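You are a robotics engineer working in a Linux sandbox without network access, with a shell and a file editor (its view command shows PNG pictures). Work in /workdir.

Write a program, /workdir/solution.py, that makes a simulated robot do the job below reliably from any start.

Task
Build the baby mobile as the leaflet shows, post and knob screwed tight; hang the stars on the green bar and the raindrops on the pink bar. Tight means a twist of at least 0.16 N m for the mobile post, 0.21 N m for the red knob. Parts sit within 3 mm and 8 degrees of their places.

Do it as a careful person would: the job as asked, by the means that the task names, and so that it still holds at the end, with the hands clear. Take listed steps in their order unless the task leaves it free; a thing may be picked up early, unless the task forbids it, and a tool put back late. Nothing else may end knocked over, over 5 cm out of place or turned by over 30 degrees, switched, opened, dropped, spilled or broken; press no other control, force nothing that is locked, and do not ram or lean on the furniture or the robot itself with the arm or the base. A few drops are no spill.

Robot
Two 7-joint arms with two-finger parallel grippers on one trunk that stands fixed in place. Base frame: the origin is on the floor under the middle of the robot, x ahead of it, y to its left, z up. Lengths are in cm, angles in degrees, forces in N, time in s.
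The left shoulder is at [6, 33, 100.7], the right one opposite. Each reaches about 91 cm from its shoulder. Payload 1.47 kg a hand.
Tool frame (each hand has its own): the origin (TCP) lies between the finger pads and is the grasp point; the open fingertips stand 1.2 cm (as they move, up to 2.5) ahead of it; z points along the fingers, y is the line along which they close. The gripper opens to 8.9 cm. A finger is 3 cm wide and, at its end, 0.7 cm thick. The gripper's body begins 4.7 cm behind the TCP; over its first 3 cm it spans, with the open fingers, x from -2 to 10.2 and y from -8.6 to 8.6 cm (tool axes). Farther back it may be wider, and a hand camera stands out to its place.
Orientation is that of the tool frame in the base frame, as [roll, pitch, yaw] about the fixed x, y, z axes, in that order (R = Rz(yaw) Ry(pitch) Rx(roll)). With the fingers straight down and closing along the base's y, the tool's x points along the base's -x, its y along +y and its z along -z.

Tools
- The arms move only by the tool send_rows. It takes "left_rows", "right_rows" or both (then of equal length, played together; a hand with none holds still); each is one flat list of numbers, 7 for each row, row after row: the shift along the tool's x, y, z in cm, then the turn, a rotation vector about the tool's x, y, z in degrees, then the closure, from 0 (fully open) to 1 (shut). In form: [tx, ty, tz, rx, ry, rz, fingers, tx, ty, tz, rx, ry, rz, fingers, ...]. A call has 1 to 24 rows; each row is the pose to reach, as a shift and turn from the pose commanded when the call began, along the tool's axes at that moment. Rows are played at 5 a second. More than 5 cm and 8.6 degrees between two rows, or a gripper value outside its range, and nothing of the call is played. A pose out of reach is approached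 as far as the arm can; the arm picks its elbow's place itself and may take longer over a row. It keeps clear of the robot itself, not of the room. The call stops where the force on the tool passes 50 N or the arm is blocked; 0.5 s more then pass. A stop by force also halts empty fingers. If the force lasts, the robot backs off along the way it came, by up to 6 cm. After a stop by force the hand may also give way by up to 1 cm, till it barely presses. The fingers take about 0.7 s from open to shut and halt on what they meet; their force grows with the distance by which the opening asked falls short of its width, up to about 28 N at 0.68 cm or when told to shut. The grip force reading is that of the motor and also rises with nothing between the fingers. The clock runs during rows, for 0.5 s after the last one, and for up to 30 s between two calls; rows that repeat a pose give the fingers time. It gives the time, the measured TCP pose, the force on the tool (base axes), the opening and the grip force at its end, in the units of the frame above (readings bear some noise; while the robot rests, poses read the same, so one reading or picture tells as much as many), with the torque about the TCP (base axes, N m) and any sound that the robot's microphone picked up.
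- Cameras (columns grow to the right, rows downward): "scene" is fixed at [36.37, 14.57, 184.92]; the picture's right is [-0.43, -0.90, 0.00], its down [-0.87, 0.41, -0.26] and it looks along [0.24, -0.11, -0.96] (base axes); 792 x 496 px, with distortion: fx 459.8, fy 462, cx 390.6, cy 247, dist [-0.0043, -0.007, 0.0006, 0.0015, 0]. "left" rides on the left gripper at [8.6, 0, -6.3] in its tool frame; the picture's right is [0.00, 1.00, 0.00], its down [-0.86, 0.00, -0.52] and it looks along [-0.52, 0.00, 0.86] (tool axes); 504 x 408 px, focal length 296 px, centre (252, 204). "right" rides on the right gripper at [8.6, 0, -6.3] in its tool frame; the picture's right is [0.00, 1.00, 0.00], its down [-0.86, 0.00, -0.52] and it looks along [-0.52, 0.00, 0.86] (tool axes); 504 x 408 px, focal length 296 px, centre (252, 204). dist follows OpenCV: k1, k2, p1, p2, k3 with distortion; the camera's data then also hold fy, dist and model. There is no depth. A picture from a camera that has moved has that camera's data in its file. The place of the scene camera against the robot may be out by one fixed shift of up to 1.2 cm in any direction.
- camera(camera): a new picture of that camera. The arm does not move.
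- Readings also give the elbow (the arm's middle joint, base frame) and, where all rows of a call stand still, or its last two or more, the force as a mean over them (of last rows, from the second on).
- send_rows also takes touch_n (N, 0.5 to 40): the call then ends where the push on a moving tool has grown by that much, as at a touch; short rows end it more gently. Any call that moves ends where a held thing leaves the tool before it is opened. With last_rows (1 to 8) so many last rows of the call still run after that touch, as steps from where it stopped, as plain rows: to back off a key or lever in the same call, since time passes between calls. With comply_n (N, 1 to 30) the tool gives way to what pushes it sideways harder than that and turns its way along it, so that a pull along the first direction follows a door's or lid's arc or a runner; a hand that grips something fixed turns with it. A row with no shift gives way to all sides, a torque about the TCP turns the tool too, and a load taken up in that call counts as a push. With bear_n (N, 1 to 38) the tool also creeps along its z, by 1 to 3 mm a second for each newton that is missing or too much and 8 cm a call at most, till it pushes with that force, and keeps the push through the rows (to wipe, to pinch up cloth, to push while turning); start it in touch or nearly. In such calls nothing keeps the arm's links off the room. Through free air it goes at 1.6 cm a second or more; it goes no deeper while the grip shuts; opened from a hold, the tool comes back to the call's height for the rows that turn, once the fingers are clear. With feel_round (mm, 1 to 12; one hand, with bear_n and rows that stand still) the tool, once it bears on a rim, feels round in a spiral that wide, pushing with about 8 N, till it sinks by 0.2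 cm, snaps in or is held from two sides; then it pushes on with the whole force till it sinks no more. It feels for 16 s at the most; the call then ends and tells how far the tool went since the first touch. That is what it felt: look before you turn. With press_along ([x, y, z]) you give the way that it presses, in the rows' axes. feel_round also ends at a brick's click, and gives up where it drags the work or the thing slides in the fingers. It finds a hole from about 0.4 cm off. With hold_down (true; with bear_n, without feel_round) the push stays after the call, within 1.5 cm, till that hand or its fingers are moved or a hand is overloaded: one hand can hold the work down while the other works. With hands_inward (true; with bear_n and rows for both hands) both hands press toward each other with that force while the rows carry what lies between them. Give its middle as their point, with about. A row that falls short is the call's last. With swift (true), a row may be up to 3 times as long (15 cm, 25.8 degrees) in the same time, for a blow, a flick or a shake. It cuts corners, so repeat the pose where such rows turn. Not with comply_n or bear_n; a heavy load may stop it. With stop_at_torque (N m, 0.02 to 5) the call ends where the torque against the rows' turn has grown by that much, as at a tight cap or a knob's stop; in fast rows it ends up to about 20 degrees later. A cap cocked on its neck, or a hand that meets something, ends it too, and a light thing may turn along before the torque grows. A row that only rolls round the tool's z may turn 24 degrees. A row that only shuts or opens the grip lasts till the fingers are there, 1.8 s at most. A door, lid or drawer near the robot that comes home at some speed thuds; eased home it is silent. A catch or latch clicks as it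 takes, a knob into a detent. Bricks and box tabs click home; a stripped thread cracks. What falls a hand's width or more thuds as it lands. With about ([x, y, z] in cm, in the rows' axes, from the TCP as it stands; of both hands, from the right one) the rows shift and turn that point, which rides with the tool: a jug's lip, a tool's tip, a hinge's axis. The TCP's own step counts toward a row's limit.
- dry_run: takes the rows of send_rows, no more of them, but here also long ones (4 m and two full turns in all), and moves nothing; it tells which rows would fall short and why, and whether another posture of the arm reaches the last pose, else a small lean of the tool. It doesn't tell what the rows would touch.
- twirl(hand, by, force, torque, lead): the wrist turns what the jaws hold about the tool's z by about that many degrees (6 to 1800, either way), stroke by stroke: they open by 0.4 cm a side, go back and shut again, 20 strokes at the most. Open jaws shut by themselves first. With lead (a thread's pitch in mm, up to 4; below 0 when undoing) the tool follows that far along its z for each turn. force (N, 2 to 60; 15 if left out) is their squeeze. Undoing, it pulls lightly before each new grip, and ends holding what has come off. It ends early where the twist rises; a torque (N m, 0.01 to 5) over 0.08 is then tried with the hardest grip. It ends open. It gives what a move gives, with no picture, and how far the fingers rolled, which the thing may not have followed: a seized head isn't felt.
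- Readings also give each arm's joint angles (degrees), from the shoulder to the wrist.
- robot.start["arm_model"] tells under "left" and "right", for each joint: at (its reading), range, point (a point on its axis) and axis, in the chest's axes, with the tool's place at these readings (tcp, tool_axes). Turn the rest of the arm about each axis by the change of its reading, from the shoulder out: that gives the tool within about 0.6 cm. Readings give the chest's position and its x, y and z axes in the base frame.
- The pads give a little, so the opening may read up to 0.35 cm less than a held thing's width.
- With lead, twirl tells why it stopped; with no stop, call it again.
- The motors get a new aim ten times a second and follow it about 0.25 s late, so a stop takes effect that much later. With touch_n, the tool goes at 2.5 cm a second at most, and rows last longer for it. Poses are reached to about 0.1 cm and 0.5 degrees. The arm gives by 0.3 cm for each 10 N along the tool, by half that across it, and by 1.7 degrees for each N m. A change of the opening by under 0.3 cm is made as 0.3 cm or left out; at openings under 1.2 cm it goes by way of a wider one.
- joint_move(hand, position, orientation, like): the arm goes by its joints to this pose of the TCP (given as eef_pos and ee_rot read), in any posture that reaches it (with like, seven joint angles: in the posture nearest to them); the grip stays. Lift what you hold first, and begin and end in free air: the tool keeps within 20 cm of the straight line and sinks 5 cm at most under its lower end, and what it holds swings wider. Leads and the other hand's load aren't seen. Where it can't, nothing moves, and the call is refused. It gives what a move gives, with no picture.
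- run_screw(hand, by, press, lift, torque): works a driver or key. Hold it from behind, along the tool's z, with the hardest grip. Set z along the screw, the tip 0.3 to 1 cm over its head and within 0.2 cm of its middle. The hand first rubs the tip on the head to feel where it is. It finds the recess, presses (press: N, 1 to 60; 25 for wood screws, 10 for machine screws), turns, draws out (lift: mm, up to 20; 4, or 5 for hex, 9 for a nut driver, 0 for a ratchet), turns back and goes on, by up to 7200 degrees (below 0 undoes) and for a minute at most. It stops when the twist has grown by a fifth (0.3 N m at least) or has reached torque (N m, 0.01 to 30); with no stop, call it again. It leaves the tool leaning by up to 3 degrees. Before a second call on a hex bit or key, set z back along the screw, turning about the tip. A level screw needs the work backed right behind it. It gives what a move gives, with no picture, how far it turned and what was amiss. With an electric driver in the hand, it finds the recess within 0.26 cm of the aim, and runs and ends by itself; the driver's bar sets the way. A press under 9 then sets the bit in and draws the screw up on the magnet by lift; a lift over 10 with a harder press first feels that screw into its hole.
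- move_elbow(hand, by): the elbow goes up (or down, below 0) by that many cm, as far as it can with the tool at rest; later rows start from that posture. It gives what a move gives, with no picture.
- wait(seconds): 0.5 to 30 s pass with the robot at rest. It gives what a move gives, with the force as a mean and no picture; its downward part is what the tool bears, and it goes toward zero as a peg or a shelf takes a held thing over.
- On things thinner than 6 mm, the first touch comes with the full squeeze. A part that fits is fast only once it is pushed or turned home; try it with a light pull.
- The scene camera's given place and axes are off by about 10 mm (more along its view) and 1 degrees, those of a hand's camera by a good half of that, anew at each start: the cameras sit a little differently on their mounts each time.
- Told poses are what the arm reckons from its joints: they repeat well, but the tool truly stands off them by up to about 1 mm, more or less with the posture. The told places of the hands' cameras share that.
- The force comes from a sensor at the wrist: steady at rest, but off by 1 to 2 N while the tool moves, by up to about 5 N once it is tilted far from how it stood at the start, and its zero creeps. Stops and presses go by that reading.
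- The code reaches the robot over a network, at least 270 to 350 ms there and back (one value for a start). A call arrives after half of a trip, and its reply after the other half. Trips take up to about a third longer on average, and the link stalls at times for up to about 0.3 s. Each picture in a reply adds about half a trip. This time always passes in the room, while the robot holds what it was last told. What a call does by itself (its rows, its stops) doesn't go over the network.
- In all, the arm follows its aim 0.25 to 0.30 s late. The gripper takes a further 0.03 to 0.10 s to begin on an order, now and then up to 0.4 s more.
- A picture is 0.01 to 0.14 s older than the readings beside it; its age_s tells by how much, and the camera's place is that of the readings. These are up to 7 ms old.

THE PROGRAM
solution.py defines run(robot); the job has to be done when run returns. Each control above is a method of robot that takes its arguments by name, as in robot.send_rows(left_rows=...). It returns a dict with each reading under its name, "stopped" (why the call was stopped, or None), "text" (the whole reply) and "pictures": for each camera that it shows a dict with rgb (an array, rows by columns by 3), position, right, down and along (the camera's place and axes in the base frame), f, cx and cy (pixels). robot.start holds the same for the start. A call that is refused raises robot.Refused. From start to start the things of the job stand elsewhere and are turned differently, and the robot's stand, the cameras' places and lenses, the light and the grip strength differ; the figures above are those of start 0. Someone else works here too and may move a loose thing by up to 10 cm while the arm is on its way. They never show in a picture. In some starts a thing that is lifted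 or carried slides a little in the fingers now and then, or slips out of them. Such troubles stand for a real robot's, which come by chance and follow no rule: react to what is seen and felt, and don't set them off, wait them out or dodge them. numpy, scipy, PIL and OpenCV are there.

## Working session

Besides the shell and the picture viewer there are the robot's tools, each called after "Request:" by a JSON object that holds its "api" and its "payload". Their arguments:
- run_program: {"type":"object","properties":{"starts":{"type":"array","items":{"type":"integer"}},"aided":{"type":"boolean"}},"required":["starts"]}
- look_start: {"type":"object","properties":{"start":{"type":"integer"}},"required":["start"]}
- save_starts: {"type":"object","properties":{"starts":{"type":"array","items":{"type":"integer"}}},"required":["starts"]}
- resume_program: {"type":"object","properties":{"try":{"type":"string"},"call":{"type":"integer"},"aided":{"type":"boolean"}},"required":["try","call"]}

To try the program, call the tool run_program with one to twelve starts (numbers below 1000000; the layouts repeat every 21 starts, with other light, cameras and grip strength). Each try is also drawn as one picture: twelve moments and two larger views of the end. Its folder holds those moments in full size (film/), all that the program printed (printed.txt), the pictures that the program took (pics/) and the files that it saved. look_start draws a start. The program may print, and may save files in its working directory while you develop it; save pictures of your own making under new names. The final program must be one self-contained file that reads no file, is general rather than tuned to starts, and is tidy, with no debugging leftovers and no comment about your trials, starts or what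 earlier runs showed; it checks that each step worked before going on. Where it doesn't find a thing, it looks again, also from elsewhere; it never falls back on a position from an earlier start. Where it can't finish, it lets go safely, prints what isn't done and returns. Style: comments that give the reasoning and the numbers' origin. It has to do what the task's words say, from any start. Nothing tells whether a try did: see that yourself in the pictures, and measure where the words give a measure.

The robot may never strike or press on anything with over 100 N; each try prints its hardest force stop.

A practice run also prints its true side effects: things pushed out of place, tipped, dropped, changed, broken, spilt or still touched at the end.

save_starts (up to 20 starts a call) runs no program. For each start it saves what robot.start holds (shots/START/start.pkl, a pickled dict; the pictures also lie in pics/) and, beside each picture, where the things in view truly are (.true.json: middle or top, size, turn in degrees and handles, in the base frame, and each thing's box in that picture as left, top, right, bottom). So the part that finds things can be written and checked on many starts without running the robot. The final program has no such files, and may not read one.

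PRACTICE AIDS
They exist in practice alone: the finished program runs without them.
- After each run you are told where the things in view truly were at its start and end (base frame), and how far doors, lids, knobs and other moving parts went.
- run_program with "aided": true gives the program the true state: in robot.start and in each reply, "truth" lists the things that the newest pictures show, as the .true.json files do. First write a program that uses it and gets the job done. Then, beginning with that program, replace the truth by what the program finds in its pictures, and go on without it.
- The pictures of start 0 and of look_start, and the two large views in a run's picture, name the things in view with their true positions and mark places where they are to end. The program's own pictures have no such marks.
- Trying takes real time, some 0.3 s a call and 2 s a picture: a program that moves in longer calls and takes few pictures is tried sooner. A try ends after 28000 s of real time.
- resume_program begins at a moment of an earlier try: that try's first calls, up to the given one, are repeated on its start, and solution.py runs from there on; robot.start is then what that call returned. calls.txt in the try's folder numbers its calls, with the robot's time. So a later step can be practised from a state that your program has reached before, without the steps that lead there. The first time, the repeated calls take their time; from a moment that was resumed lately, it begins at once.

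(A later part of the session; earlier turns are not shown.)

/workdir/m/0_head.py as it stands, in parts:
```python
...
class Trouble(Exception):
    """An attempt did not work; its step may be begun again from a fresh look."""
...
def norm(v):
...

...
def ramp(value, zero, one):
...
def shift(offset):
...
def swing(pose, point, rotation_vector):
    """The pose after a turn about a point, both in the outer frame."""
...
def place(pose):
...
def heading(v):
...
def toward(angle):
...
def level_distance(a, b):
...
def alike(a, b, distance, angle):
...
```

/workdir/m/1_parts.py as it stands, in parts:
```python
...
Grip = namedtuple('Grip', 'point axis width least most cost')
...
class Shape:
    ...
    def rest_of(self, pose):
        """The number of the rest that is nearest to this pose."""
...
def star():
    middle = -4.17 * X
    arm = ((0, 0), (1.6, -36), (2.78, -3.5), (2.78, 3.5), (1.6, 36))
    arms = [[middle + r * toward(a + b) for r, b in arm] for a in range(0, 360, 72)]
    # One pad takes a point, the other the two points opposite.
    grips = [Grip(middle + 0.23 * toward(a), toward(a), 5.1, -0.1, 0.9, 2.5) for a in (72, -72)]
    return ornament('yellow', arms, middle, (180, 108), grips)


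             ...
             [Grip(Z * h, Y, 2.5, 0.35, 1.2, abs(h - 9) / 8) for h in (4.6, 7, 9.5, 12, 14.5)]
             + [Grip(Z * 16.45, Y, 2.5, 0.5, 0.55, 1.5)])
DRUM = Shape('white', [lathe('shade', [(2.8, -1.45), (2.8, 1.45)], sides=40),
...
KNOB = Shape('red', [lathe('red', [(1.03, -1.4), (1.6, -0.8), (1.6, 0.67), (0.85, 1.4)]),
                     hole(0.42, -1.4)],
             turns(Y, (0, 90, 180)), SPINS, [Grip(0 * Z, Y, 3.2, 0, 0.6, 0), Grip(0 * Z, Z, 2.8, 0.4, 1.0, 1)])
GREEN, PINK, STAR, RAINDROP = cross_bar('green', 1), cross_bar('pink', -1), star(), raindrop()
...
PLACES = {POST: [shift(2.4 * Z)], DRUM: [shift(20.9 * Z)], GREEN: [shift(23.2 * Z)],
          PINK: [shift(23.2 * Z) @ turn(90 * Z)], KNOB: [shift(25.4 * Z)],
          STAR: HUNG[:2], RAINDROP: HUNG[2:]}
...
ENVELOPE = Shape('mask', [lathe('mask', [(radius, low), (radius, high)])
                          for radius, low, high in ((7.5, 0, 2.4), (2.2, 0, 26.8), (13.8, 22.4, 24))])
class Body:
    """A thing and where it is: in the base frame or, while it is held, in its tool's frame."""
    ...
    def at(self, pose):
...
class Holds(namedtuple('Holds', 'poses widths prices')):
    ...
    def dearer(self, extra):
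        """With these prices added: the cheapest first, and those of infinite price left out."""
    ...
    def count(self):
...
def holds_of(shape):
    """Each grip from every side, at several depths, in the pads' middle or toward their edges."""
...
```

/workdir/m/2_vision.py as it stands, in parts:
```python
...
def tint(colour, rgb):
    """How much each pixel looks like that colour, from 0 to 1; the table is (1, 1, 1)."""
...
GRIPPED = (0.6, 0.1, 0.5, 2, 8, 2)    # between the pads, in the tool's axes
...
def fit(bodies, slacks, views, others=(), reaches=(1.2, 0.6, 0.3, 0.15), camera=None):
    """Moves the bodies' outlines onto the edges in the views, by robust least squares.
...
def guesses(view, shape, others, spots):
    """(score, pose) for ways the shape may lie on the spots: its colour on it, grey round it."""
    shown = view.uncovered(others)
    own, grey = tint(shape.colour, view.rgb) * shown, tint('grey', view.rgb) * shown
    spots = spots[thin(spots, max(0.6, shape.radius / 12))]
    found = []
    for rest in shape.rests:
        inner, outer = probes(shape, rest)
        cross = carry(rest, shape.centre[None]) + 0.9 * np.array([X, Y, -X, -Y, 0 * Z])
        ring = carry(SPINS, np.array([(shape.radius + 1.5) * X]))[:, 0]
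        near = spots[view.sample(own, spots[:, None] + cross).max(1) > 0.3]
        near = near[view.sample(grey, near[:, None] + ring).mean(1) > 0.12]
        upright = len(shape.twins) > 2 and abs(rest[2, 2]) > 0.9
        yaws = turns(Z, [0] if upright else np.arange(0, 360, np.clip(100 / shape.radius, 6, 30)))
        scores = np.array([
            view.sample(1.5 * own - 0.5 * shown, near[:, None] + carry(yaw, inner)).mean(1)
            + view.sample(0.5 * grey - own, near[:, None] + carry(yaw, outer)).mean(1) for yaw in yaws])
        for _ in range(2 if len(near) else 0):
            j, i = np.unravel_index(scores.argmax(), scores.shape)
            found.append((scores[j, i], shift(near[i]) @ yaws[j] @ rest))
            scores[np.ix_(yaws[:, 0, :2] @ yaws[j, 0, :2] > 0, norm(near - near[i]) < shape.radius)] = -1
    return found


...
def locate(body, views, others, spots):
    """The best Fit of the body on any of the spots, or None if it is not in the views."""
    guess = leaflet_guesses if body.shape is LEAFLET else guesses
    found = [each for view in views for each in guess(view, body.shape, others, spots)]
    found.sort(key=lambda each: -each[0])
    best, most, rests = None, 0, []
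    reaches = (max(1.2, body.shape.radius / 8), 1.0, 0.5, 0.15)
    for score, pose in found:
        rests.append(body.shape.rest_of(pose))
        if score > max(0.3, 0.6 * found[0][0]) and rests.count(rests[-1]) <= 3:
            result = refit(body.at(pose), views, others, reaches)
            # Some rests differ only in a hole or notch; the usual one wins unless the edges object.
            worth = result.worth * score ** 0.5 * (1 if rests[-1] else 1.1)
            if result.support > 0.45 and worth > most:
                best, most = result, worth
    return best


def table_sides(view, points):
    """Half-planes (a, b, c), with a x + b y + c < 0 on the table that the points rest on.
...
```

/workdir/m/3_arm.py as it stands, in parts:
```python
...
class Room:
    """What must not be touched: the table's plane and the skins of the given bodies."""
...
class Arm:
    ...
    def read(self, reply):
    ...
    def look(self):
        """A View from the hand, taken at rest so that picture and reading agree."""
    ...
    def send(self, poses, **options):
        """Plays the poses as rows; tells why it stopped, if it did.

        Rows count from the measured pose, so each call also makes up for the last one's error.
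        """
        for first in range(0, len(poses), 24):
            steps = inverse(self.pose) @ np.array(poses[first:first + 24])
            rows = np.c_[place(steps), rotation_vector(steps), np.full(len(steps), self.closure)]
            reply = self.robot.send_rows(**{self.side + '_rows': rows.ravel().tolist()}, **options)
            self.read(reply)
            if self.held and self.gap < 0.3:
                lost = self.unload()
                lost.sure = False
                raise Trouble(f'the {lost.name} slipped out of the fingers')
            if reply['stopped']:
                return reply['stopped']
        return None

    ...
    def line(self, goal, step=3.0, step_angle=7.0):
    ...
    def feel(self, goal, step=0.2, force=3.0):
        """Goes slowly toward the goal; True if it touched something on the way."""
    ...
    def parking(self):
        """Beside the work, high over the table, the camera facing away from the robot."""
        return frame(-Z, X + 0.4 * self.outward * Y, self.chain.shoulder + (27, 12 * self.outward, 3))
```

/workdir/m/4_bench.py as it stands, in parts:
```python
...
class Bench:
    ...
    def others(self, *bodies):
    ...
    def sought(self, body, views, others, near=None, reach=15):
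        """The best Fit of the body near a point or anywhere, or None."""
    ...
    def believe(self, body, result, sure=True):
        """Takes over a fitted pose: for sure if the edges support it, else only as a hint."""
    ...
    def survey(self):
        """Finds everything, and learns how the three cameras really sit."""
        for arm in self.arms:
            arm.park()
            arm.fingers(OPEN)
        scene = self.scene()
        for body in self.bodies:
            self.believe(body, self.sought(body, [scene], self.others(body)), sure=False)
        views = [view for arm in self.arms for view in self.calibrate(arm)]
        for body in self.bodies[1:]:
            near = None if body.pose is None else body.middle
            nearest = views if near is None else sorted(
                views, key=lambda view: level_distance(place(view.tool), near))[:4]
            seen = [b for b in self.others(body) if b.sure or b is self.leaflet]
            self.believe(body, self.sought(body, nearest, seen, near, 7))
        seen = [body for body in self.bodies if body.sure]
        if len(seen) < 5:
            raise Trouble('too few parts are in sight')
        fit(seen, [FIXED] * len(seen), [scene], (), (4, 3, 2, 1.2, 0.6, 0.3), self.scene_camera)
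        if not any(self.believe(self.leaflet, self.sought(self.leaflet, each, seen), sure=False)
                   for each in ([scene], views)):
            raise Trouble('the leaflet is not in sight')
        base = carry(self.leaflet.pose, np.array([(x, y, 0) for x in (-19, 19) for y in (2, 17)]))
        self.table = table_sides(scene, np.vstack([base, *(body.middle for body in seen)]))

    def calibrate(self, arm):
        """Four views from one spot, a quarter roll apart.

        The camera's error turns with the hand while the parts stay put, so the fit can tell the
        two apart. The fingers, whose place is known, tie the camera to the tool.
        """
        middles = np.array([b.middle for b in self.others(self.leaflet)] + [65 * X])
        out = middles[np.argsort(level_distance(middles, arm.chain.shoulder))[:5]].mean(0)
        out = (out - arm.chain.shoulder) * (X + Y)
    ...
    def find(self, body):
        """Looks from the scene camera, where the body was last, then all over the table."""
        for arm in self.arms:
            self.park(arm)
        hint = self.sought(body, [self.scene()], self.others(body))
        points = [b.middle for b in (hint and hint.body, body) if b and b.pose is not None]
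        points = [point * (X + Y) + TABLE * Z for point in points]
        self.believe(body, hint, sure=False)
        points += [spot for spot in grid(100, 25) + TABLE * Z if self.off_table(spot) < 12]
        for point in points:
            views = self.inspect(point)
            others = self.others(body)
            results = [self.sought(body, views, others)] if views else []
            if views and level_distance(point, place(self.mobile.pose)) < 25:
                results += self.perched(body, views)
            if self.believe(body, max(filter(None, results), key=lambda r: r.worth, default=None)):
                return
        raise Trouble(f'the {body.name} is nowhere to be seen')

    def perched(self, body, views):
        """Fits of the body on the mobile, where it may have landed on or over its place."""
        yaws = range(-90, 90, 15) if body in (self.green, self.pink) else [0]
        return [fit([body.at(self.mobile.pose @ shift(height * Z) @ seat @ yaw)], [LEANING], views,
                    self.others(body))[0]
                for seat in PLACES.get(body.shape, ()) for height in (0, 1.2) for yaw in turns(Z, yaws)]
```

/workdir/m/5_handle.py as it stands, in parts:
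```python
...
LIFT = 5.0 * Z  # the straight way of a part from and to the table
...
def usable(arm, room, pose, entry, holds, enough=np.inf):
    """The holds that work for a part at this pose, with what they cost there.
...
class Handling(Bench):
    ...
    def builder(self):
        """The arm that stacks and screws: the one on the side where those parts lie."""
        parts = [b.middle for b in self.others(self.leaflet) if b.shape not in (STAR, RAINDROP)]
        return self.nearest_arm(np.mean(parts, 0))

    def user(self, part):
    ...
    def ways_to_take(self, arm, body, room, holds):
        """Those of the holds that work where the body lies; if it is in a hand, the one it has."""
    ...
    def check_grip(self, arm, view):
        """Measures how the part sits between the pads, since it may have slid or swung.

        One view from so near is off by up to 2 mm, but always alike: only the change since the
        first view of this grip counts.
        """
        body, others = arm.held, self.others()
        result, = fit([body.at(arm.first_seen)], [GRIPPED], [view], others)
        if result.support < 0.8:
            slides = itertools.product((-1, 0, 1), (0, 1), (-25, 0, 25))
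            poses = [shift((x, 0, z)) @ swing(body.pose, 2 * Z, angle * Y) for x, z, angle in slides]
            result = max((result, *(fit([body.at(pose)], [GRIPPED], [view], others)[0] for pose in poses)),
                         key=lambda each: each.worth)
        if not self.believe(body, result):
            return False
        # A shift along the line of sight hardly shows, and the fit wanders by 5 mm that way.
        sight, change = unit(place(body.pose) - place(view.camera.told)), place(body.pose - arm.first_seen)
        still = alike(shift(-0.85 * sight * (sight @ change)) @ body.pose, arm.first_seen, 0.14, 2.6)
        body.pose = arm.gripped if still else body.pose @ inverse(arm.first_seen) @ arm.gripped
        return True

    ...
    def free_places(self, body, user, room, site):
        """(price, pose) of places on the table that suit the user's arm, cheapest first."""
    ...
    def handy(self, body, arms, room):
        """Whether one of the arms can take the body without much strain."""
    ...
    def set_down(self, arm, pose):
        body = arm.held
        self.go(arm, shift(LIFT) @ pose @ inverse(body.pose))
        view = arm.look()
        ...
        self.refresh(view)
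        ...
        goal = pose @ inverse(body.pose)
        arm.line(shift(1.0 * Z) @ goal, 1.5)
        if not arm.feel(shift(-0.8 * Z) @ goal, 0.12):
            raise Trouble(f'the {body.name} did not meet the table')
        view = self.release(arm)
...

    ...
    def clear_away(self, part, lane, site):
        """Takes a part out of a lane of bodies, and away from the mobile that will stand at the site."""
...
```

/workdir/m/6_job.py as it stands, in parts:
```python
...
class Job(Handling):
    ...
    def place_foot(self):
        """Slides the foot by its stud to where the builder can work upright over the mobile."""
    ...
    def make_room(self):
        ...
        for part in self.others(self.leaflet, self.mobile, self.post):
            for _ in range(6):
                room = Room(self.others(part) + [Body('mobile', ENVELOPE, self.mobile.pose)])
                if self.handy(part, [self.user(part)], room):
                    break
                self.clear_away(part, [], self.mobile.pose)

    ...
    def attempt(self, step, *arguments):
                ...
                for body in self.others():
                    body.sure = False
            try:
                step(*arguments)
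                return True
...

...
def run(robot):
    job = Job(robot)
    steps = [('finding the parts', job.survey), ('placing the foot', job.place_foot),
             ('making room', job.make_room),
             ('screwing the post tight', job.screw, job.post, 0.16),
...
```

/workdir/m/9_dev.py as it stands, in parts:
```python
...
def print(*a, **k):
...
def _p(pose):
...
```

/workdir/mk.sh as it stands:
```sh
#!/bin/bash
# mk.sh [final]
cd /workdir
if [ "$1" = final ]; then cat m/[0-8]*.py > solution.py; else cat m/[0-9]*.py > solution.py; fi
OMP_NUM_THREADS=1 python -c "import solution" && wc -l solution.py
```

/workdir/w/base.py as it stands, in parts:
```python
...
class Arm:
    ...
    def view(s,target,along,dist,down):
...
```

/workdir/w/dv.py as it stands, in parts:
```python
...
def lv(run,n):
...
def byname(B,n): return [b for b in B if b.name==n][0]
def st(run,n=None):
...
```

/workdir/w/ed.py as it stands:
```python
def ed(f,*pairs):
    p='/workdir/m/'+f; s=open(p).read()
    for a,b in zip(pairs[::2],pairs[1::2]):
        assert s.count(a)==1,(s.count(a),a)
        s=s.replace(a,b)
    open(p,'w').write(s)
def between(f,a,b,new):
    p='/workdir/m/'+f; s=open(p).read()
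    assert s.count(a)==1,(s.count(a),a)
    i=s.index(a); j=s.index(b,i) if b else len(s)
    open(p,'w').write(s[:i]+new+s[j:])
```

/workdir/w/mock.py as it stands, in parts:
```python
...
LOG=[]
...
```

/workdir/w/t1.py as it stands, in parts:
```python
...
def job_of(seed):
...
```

```bash
cd /workdir; cat > w/p1.py <<'E'
exec(open('/workdir/w/ed.py').read())
ed('1_parts.py',
"""    # One pad takes a point, the other the two points opposite.
    grips = [Grip(middle + 0.23 * toward(a), toward(a), 5.1, -0.1, 0.9, 2.5) for a in (72, -72)]""",
"""    # One pad takes a point, the other the two points opposite; they reach farther than they look.
    grips = [Grip(middle + 0.29 * toward(a), toward(a), 5.45, -0.1, 0.9, 2.5) for a in (72, -72)]""",
"""             + [Grip(Z * 16.45, Y, 2.5, 0.5, 0.55, 1.5)])""",
"""             + [Grip(Z * 16.45, Y, 2.5, 0.5, 0.55, 1.5), Grip(Z, Y, 4.4, 0.2, 1.2, 2)])""")
ed('2_vision.py',
"""    own, grey = tint(shape.colour, view.rgb) * shown, tint('grey', view.rgb) * shown
""",
"""    own, grey = tint(shape.colour, view.rgb) * shown, tint('grey', view.rgb) * shown
    if shape.colour == 'wood':  # the parts are brighter than the table, the furniture's legs darker
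        own *= ramp(view.rgb.max(-1), 0.2, 1.0)
""",
"""        for _ in range(2 if len(near) else 0):""","""        for _ in range(3 if len(near) else 0):""",
"""            if result.support > 0.45 and worth > most:
""",
"""            known = any(b.shape is body.shape and norm(b.middle - result.body.middle) < 2 for b in others)
            if result.support > 0.45 and worth > most and not known:
""",
"rests.count(rests[-1]) <= 3","rests.count(rests[-1]) <= 4")
ed('3_arm.py',
"""        for first in range(0, len(poses), 24):
            steps""",
"""        for first in range(0, len(poses), 24):
            if first and not alike(self.pose, poses[first], 5, 8.6):  # the most that a row may step
                return 'it fell short'
            steps""",
"(27, 12 * self.outward, 3)","(27, 23 * self.outward, 3)",
"X + 0.4 * self.outward * Y","X + 0.8 * self.outward * Y")
ed('4_bench.py',
"""        self.table = table_sides(scene, np.vstack([base, *(body.middle for body in seen)]))
""",
"""        self.table = table_sides(scene, np.vstack([base, *(body.middle for body in seen)]))

    def find_rest(self):
        \"\"\"Seeks afresh what the hands have not seen yet; its first sighting may have been wrong.\"\"\"
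        rest = [body for body in self.bodies[1:] if not body.sure]
        for body in rest:
            body.pose = None
        for body in rest:
            self.find(body)
""",
"""            others = self.others(body)
            results = [self.sought(body, views, others)] if views else []
            if views and level_distance(point, place(self.mobile.pose)) < 25:
                results += self.perched(body, views)
            if self.believe(body, max(filter(None, results), key=lambda r: r.worth, default=None)):
                return
""",
"""            results = [self.sought(body, views, self.others(body))] if views else []
            if views and body is not self.mobile and level_distance(point, place(self.mobile.pose)) < 25:
                results += self.perched(body, views)
            # Chance matches with other things' edges are worth about 1.5, true ones 4 and more.
            results = [result for result in results if result and result.worth > 2.5]
            if self.believe(body, max(results, key=lambda result: result.worth, default=None)):
                return
""",
"""                for seat in PLACES.get(body.shape, ()) for height""","""                for seat in PLACES[body.shape] for height""")
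ed('5_handle.py',
"""            body.sure = False
            raise Trouble(f'the fingers did not get the {body.name}')""",
"""            body.sure = False
            arm.missed.append(grasp)
            raise Trouble(f'the fingers did not get the {body.name}')""",
"""        if result.support < 0.8:
            slides = itertools.product((-1, 0, 1), (0, 1), (-25, 0, 25))
            poses = [shift((x, 0, z)) @ swing(body.pose, 2 * Z, angle * Y) for x, z, angle in slides]
            result = max((result, *(fit([body.at(pose)], [GRIPPED], [view], others)[0] for pose in poses)),
                         key=lambda each: each.worth)
""",
"""        for steps, doubt in ((range(-1, 2), 0.8), (range(-4, 5), 0.65)):
            if result.support < doubt:
                swings = [0] if body.shape is KNOB else steps  # a near ball does not show its swing
                poses = [shift((x, 0, z)) @ swing(body.pose, 2 * Z, 18 * k * Y)
                         for x, z, k in itertools.product(steps, (0, 1), swings)]
                best = max((fit([body.at(pose)], [GRIPPED], [view], others)[0] for pose in poses),
                           key=lambda each: each.worth)
                result = best if best.worth > 1.2 * result.worth else result
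""",
"""        arm.line(shift(1.0 * Z) @ goal, 1.5)
        if not arm.feel(shift(-0.8 * Z) @ goal, 0.12):
""",
"""        if not (arm.feel(shift(1.0 * Z) @ goal, 0.4, 6) or arm.feel(shift(-0.8 * Z) @ goal, 0.12)):
""")
ed('6_job.py',
"""    steps = [('finding the parts', job.survey), ('placing the foot', job.place_foot),
             ('making room', job.make_room),""",
"""    steps = [('looking round', job.survey), ('finding the parts', job.find_rest),
             ('placing the foot', job.place_foot), ('making room', job.make_room),""")
E
python w/p1.py && ./mk.sh && export OMP_NUM_THREADS=1 && python w/v4.py 023_start50 && python w/v4.py 023_start47 | grep post
cat > w/v6.py <<'E'
exec(open('/workdir/w/dv.py').read())
job=st('023_start50',230); arm=job.arms[1]
for n in (212,228,235,239,243,247,252,266):
    v,B=lv('023_start50',n); b=byname(B,'post')
    if not b.holder: continue
    t=time.time(); arm.held.pose=b.pose
    print(n,job.check_grip(arm,v),_p(arm.held.pose),round(time.time()-t,1))
E
python w/v6.py; cat log.txt; rm -f log.txt
```

```text
2274 solution.py
leaflet (array([101., -40.,  87.]), np.float64(0.6148519233073839))
    foot 0.83 [ 61. -12.  76.] 0 0.81 109
    foot 0.32 [61. 64. 76.] 0 0.29 27
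    foot 0.21 [102. -11.  76.] 0 0.15 11
foot (array([ 62., -11.,  76.]), np.float64(0.8132234271288854))
    green 0.54 [ 51. 103.  75.] 2 0.08 7
    green 0.54 [93. 65. 75.] 0 0.22 18
    green 0.51 [93. 67. 75.] 1 0.24 18
    green 0.49 [57. 28. 75.] 0 0.16 18
    green 0.49 [ 55. 100.  75.] 1 0.09 10
    green 0.48 [ 51. 103.  75.] 2 0.06 5
    green 0.47 [ 51. 103.  75.] 0 0.21 26
    green 0.44 [ 51. 103.  75.] 1 0.39 51
    green 0.31 [93. 67. 75.] 2 0.15 13
green None
    pink 1.5 [82. 16. 75.] 0 0.84 122
    pink 1.5 [82. 18. 75.] 0 0.78 105
    pink 1.5 [82. 18. 75.] 2 0.75 101
    pink 1.49 [82. 18. 75.] 2 0.75 102
    pink 1.49 [82. 16. 75.] 1 0.79 110
    pink 1.47 [82. 16. 75.] 1 0.74 107
    pink -1.0 [79. 18. 75.] 0 0.05 8
    pink -1.0 [79. 12. 75.] 1 0.05 8
    pink -1.0 [79. 18. 75.] 2 0.03 6
pink (array([82., 17., 75.]), np.float64(0.8449201751064104))
    post 1.12 [ 91. -11.  76.] 1 0.85 111
    post 1.12 [62. 46. 85.] 0 0.22 28
    post 0.95 [95. -9. 76.] 1 0.5 60
    post 0.92 [67. 65. 76.] 1 0.37 29
    post 0.85 [66. 60. 85.] 0 0.38 45
    post 0.69 [60. 34. 85.] 0 0.18 23
post (array([ 91., -11.,  76.]), np.float64(0.8542215156509516))
    post 1.12 [72. 66. 85.] 0 0.27 31
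    post 0.99 [93. 24. 76.] 1 0.88 89
    post 0.98 [74. 82. 76.] 1 0.46 32
    post 0.88 [69. 54. 85.] 0 0.21 25
    post 0.82 [74. 84. 76.] 1 0.33 21
    post 0.79 [74. 78. 85.] 0 0.33 37
post (array([93., 23., 76.]), np.float64(0.8760779960523802))
212 True [15.84  0.    6.27] [180.  -74.7 180. ] 0.0
228 False [15.84  0.    6.27] [180.  -74.7 180. ] 5.0
235 True [20.89 -0.03  5.46] [ 179.7  -75.  -179.8] 5.0
239 True [18.6   0.07  1.43] [ 177.5  -86.5 -177.2] 4.5
243 True [19.33  0.05  3.65] [ 178.8  -77.7 -178.6] 5.5
247 True [15.5  -0.13  0.2 ] [ -3.9 -87.5   3. ] 5.1
252 True [16.75 -0.01  1.36] [ 176.   -87.6 -176.2] 0.7
266 False [17.51  0.11  0.76] [  4.6 -89.3  -4.2] 4.1cat: log.txt: No such file or directory
```

```bash
cd /workdir; export OMP_NUM_THREADS=1; (timeout 560 python w/mock.py 11 18 0 2 4 6 8 10 12 14 16 > w/m0.txt 2>&1 &) ; timeout 560 python w/mock.py 20 19 1 3 5 7 9 13 15 17 > w/m1.txt 2>&1; sleep 5; cat w/m0.txt w/m1.txt | cut -c1-700
```

```text
#11 cpu 86 rows 1299: aside green bar l [60 45] 0; foot [56 -1]; aside post l [60 52] 1; aside post l [60 52] 0; aside knob l [62 25] 0; turn 60; turn 90
#18 cpu 48 rows 1206: foot [59  3]; aside post l [60 58] 1; aside post l [60 58] 0; aside knob l [65 30] 0; turn 90; turn 210
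#0 cpu 48 rows 1142: aside knob l [62 48] 0; aside post l [60 55] 0; turn 60; turn 210
#2 cpu 73 rows 1308: aside green bar l [65 45] 0; aside pink bar l [65 52] 0; aside post l [68 38] 0; foot [65 18]; aside knob l [75 42] 0; aside drum l [68 -8] 0; turn 90; turn 90
#4 cpu 83 rows 1372: aside green bar l [65 40] 0; aside pink bar l [65 32] 0; aside post l [65 48] 0; foot [62  9];   slow place_foot 27; aside knob l [65 25] 0; aside knob l [65 35] 0; turn 30; turn 180; turn 90
#6 cpu 70 rows 1300: foot [62  9]; push pink bar [88 13]; aside pink bar l [58 52] 0; aside post l [65 35] 0; aside knob l [58 35] 0; turn 90; turn 90
#8 cpu 127 rows 1306: push pink bar [80 10]; aside pink bar l [70 10] 0; aside pink bar l [70 10] 0; aside pink bar l [70 10] 0; aside pink bar l [70 10] 0; aside pink bar l [70 10] 0;   slow make_room 67; aside post r [ 62 -50] 0; aside pink bar l [55 10] 0; turn 120; turn 120
#20 cpu 76 rows 1187: foot [61  7]; aside post l [55 48] 0; aside knob l [65 35] 0; turn 90; turn 90
#19 cpu 58 rows 1210: aside post l [58 58] 0; foot [60  5]; aside knob l [65 32] 0; turn 180; turn 270
#1 cpu 50 rows 1145: aside post l [62 55] 0; aside knob l [65 30] 0; turn 210; turn 270
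#3 cpu 71 rows 1181: foot [55 -3]; aside post r [62 22] 1; aside post l [65 30] 0; turn 210; turn 150
#5 cpu 79 rows 1143: aside raindrop r [ 65 -35] 0; aside post l [60 58] 1; aside post l [60 55] 0; turn 90; turn 90
#7 cpu 60 rows 1128: aside post l [65 42] 0; foot [57 -0]; turn 210; turn 90
#9 cpu 63 rows 1185: foot [60  5]; aside knob l [62 50] 0; aside post l [58 58] 0; turn 60; turn 210
#13 cpu 74 rows 1307: aside green bar l [62 32] 0; aside pink bar l [62 40] 0; foot [59  3]; aside knob r [62 25] 0; aside post r [62 18] 0; turn 30; turn 180; turn 90
```

```bash
cd /workdir; export OMP_NUM_THREADS=1; (timeout 500 python w/mock.py 10 12 14 16 15 17 > w/m0.txt 2>&1 &) ; cat > w/t13.py <<'E'
exec(open('/workdir/w/t1.py').read())
j=job_of(8); j.place_foot(); print(j.builder.side, j.mobile.middle)
b=j.pink; env=[Body('mobile',ENVELOPE,j.mobile.pose)]
j.clear_away(b,[],j.mobile.pose); j.clear_away(b,[],j.mobile.pose); print(LOG, b.pose)
room,later=Room(j.others(b)),Room(j.others(b)+env)
ways={arm:j.ways_to_take(arm,b,room,holds_of(b.shape)) for arm in j.arms}
print({a.side:(h.count,h.prices[:1]) for a,h in ways.items()})
print('handy',[ (a.side,usable(a,later,b.pose,LIFT,holds_of(b.shape),1).prices[:1]) for a in j.arms])
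pl=j.free_places(b,j.builder,later,place(j.mobile.pose))
for price,pose in pl[:40]:
    o=[(arm.side[0],np.round(usable(arm,room,pose,LIFT,h.dearer(price),60).prices[:1],1)) for arm,h in ways.items()]
    print(round(price,1),np.round(place(pose)[:2]),round(heading(pose[:3,0])),b.shape.rest_of(pose),o,j.handy(b.at(pose),[j.builder],later))
E
python w/t13.py
```

```text
11 post [88.   1.3 75.6] [88, 89]
   left all 2 [5.48] [84.9 10.9 78.2] z[ 0.51 -0.11 -0.85] y[0.86 0.14 0.5 ]
   left noleaf 2 [5.48] [84.9 10.9 78.2] z[ 0.51 -0.11 -0.85] y[0.86 0.14 0.5 ]
   left empty 2 [5.48] [84.9 10.9 78.2] z[ 0.51 -0.11 -0.85] y[0.86 0.14 0.5 ]
   right all 0 [] 
   right noleaf 0 [] 
   right empty 0 [] 
5 post [89.7 19.5 75.6] [85, 99]
   left all 18 [3.3] [86.8 25.6 77.9] z[ 0.47  0.19 -0.86] y[0.84 0.21 0.5 ]
   left noleaf 18 [3.3] [86.8 25.6 77.9] z[ 0.47  0.19 -0.86] y[0.84 0.21 0.5 ]
   left empty 18 [3.3] [86.8 25.6 77.9] z[ 0.47  0.19 -0.86] y[0.84 0.21 0.5 ]
   right all 0 [] 
   right noleaf 0 [] 
   right empty 0 [] 
18 post [88.4  8.8 75.6] [86, 92]
   left all 148 [3.14] [84.7 15.5 77.7] z[ 0.4  -0.3  -0.87] y[0.88 0.41 0.26]
   left noleaf 148 [3.14] [84.7 15.5 77.7] z[ 0.4  -0.3  -0.87] y[0.88 0.41 0.26]
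   left empty 153 [3.] [83.4 19.  76.9] z[ 0.37 -0.75 -0.55] y[-0.9  -0.44  0.  ]
   right all 0 [] 
   right noleaf 0 [] 
   right empty 0 [] 
6 pink [87.5 12.8 74.8] [84, 93]
   left all 0 [] 
   left noleaf 0 [] 
   left empty 0 [] 
   right all 0 [] 
   right noleaf 0 [] 
   right empty 0 [] 
8 pink [79.9 10.4 74.8] [77, 86]
   left all 0 [] 
   left noleaf 0 [] 
   left empty 0 [] 
   right all 0 [] 
   right noleaf 0 [] 
   right empty 0 [] 
3 post [87.1 -0.1 75.6] [88, 88]
   left all 49 [3.68] [76.9 -4.6 77.8] z[ 0.5  -0.01 -0.87] y[ 0.44 -0.86  0.26]
   left noleaf 49 [3.68] [76.9 -4.6 77.8] z[ 0.5  -0.01 -0.87] y[ 0.44 -0.86  0.26]
   left empty 64 [3.68] [76.9 -4.6 77.8] z[ 0.5  -0.01 -0.87] y[ 0.44 -0.86  0.26]
   right all 118 [1.85] [80.5 -3.3 77.2] z[ 0.4   0.2  -0.89] y[ 0.44 -0.9   0.  ]
   right noleaf 118 [1.85] [80.5 -3.3 77.2] z[ 0.4   0.2  -0.89] y[ 0.44 -0.9   0.  ]
   right empty 121 [1.85] [80.5 -3.3 77.2] z[ 0.4   0.2  -0.89] y[ 0.44 -0.9   0.  ]
right [ 60.7  -15.6   75.85]
['push pink bar [80. 10.]', 'aside pink bar l [70. 10.] 0'] [[-0.5  -0.87  0.   70.  ]
 [ 0.87 -0.5   0.   10.  ]
 [ 0.    0.    1.   74.8 ]
 [ 0.    0.    0.    1.  ]]
{'left': (234, array([0.97])), 'right': (0, array([], dtype=float64))}
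handy [('left', array([0.97])), ('right', array([], dtype=float64))]
1.4 [ 60. -55.] 0 0 [('l', array([], dtype=float64)), ('r', array([], dtype=float64))] True
1.4 [ 60. -55.] 180 0 [('l', array([], dtype=float64)), ('r', array([], dtype=float64))] True
1.5 [ 60. -55.] -120 0 [('l', array([], dtype=float64)), ('r', array([], dtype=float64))] True
1.5 [ 60. -55.] 60 0 [('l', array([], dtype=float64)), ('r', array([], dtype=float64))] True
1.6 [ 60. -58.] 0 0 [('l', array([], dtype=float64)), ('r', array([], dtype=float64))] True
1.6 [ 60. -58.] 150 0 [('l', array([], dtype=float64)), ('r', array([], dtype=float64))] True
1.6 [ 60. -58.] 180 0 [('l', array([], dtype=float64)), ('r', array([], dtype=float64))] True
1.6 [ 60. -58.] -30 0 [('l', array([], dtype=float64)), ('r', array([], dtype=float64))] True
2.1 [ 60. -58.] -120 0 [('l', array([], dtype=float64)), ('r', array([], dtype=float64))] True
2.2 [ 60. -60.] 30 0 [('l', array([], dtype=float64)), ('r', array([], dtype=float64))] True
2.3 [ 60. -58.] 60 0 [('l', array([], dtype=float64)), ('r', array([], dtype=float64))] True
2.3 [ 60. -60.] -150 0 [('l', array([], dtype=float64)), ('r', array([], dtype=float64))] True
2.4 [ 60. -62.] 90 0 [('l', array([], dtype=float64)), ('r', array([], dtype=float64))] True
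2.4 [ 60. -62.] -90 0 [('l', array([], dtype=float64)), ('r', array([], dtype=float64))] True
2.4 [ 60. -62.] -60 0 [('l', array([], dtype=float64)), ('r', array([], dtype=float64))] True
2.4 [ 60. -62.] 120 0 [('l', array([], dtype=float64)), ('r', array([], dtype=float64))] True
2.5 [ 65. -55.] 0 0 [('l', array([], dtype=float64)), ('r', array([], dtype=float64))] True
2.5 [ 65. -55.] 180 0 [('l', array([], dtype=float64)), ('r', array([], dtype=float64))] True
2.8 [ 60. -55.] -30 0 [('l', array([], dtype=float64)), ('r', array([], dtype=float64))] True
2.8 [ 60. -65.] 0 0 [('l', array([], dtype=float64)), ('r', array([], dtype=float64))] True
2.8 [ 60. -65.] 30 0 [('l', array([], dtype=float64)), ('r', array([], dtype=float64))] True
2.8 [ 60. -65.] 60 0 [('l', array([], dtype=float64)), ('r', array([], dtype=float64))] True
2.8 [ 60. -65.] 90 0 [('l', array([], dtype=float64)), ('r', array([], dtype=float64))] True
2.8 [ 60. -65.] 120 0 [('l', array([], dtype=float64)), ('r', array([], dtype=float64))] True
2.8 [ 60. -65.] 150 0 [('l', array([], dtype=float64)), ('r', array([], dtype=float64))] True
2.8 [ 60. -65.] 180 0 [('l', array([], dtype=float64)), ('r', array([], dtype=float64))] True
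2.8 [ 60. -65.] -150 0 [('l', array([], dtype=float64)), ('r', array([], dtype=float64))] True
2.8 [ 60. -65.] -120 0 [('l', array([], dtype=float64)), ('r', array([], dtype=float64))] True
2.8 [ 60. -65.] -90 0 [('l', array([], dtype=float64)), ('r', array([], dtype=float64))] True
2.8 [ 60. -65.] -60 0 [('l', array([], dtype=float64)), ('r', array([], dtype=float64))] True
2.8 [ 60. -65.] -30 0 [('l', array([], dtype=float64)), ('r', array([], dtype=float64))] True
2.8 [ 65. -58.] 0 0 [('l', array([], dtype=float64)), ('r', array([], dtype=float64))] True
2.8 [ 65. -58.] 180 0 [('l', array([], dtype=float64)), ('r', array([], dtype=float64))] True
2.8 [ 65. -58.] -30 0 [('l', array([], dtype=float64)), ('r', array([], dtype=float64))] True
2.9 [ 60. -55.] 150 0 [('l', array([], dtype=float64)), ('r', array([], dtype=float64))] True
3.0 [ 65. -58.] 90 0 [('l', array([], dtype=float64)), ('r', array([], dtype=float64))] True
3.0 [ 65. -48.] 90 0 [('l', array([], dtype=float64)), ('r', array([], dtype=float64))] True
3.1 [ 65. -50.] 90 0 [('l', array([], dtype=float64)), ('r', array([], dtype=float64))] True
3.1 [ 62. -48.] -120 0 [('l', array([], dtype=float64)), ('r', array([], dtype=float64))] True
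3.1 [ 65. -58.] 150 0 [('l', array([], dtype=float64)), ('r', array([], dtype=float64))] True
```

View /workdir/w/mock8.jpg

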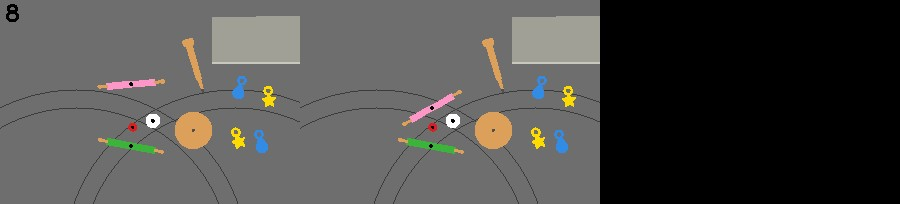

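```bash
cd /workdir; export OMP_NUM_THREADS=1; cat w/m0.txt | cut -c1-600; cat > w/p1.py <<'E'
exec(open('/workdir/w/ed.py').read())
ed('5_handle.py',"""for b in self.others(self.leaflet) if b.shape not in (STAR, RAINDROP)]""",
"""for b in (self.post, self.drum, self.green, self.pink, self.knob)]""")
ed('6_job.py',"""            for _ in range(6):
                room = Room(self.others(part) + [Body('mobile', ENVELOPE, self.mobile.pose)])
                if self.handy(part, [self.user(part)], room):
""","""            for arms in [[self.user(part)]] + 4 * [self.arms]:  # if need be, it is handed on later
                room = Room(self.others(part) + [Body('mobile', ENVELOPE, self.mobile.pose)])
                if self.handy(part, arms, room):
""")
E
python w/p1.py; ./mk.sh; timeout 500 python w/mock.py 8 6;  cat w/m0.txt | cut -c1-600
```

```text
2274 solution.py
#8 cpu 60 rows 1376: aside green bar l [60 28] 0; aside drum l [62 38] 0; foot [57  0]; push pink bar [80 10]; aside post r [62 20] 0; aside knob l [62 28] 0; turn 90; turn 90
#6 cpu 78 rows 1300: foot [62  9]; push pink bar [88 13]; aside pink bar l [58 52] 0; aside post l [65 35] 0; aside knob l [58 35] 0; turn 90; turn 90
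#10 cpu 79 rows 1198: aside star l [50 70] 0; aside raindrop l [40 70] 0; aside post l [55 60] 0; turn 90; turn 90
#12 cpu 52 rows 1288: aside green bar l [62 45] 0; aside pink bar l [62 52] 0; foot [64 15]; aside post l [62 35] 0; turn 30; turn 180; turn 90
#14 cpu 67 rows 1312: aside green bar l [62 28] 0; aside post l [62 35] 0; foot [58  2]; aside pink bar l [65 42] 0; aside drum r [62 20] 0; turn 90; turn 90
```

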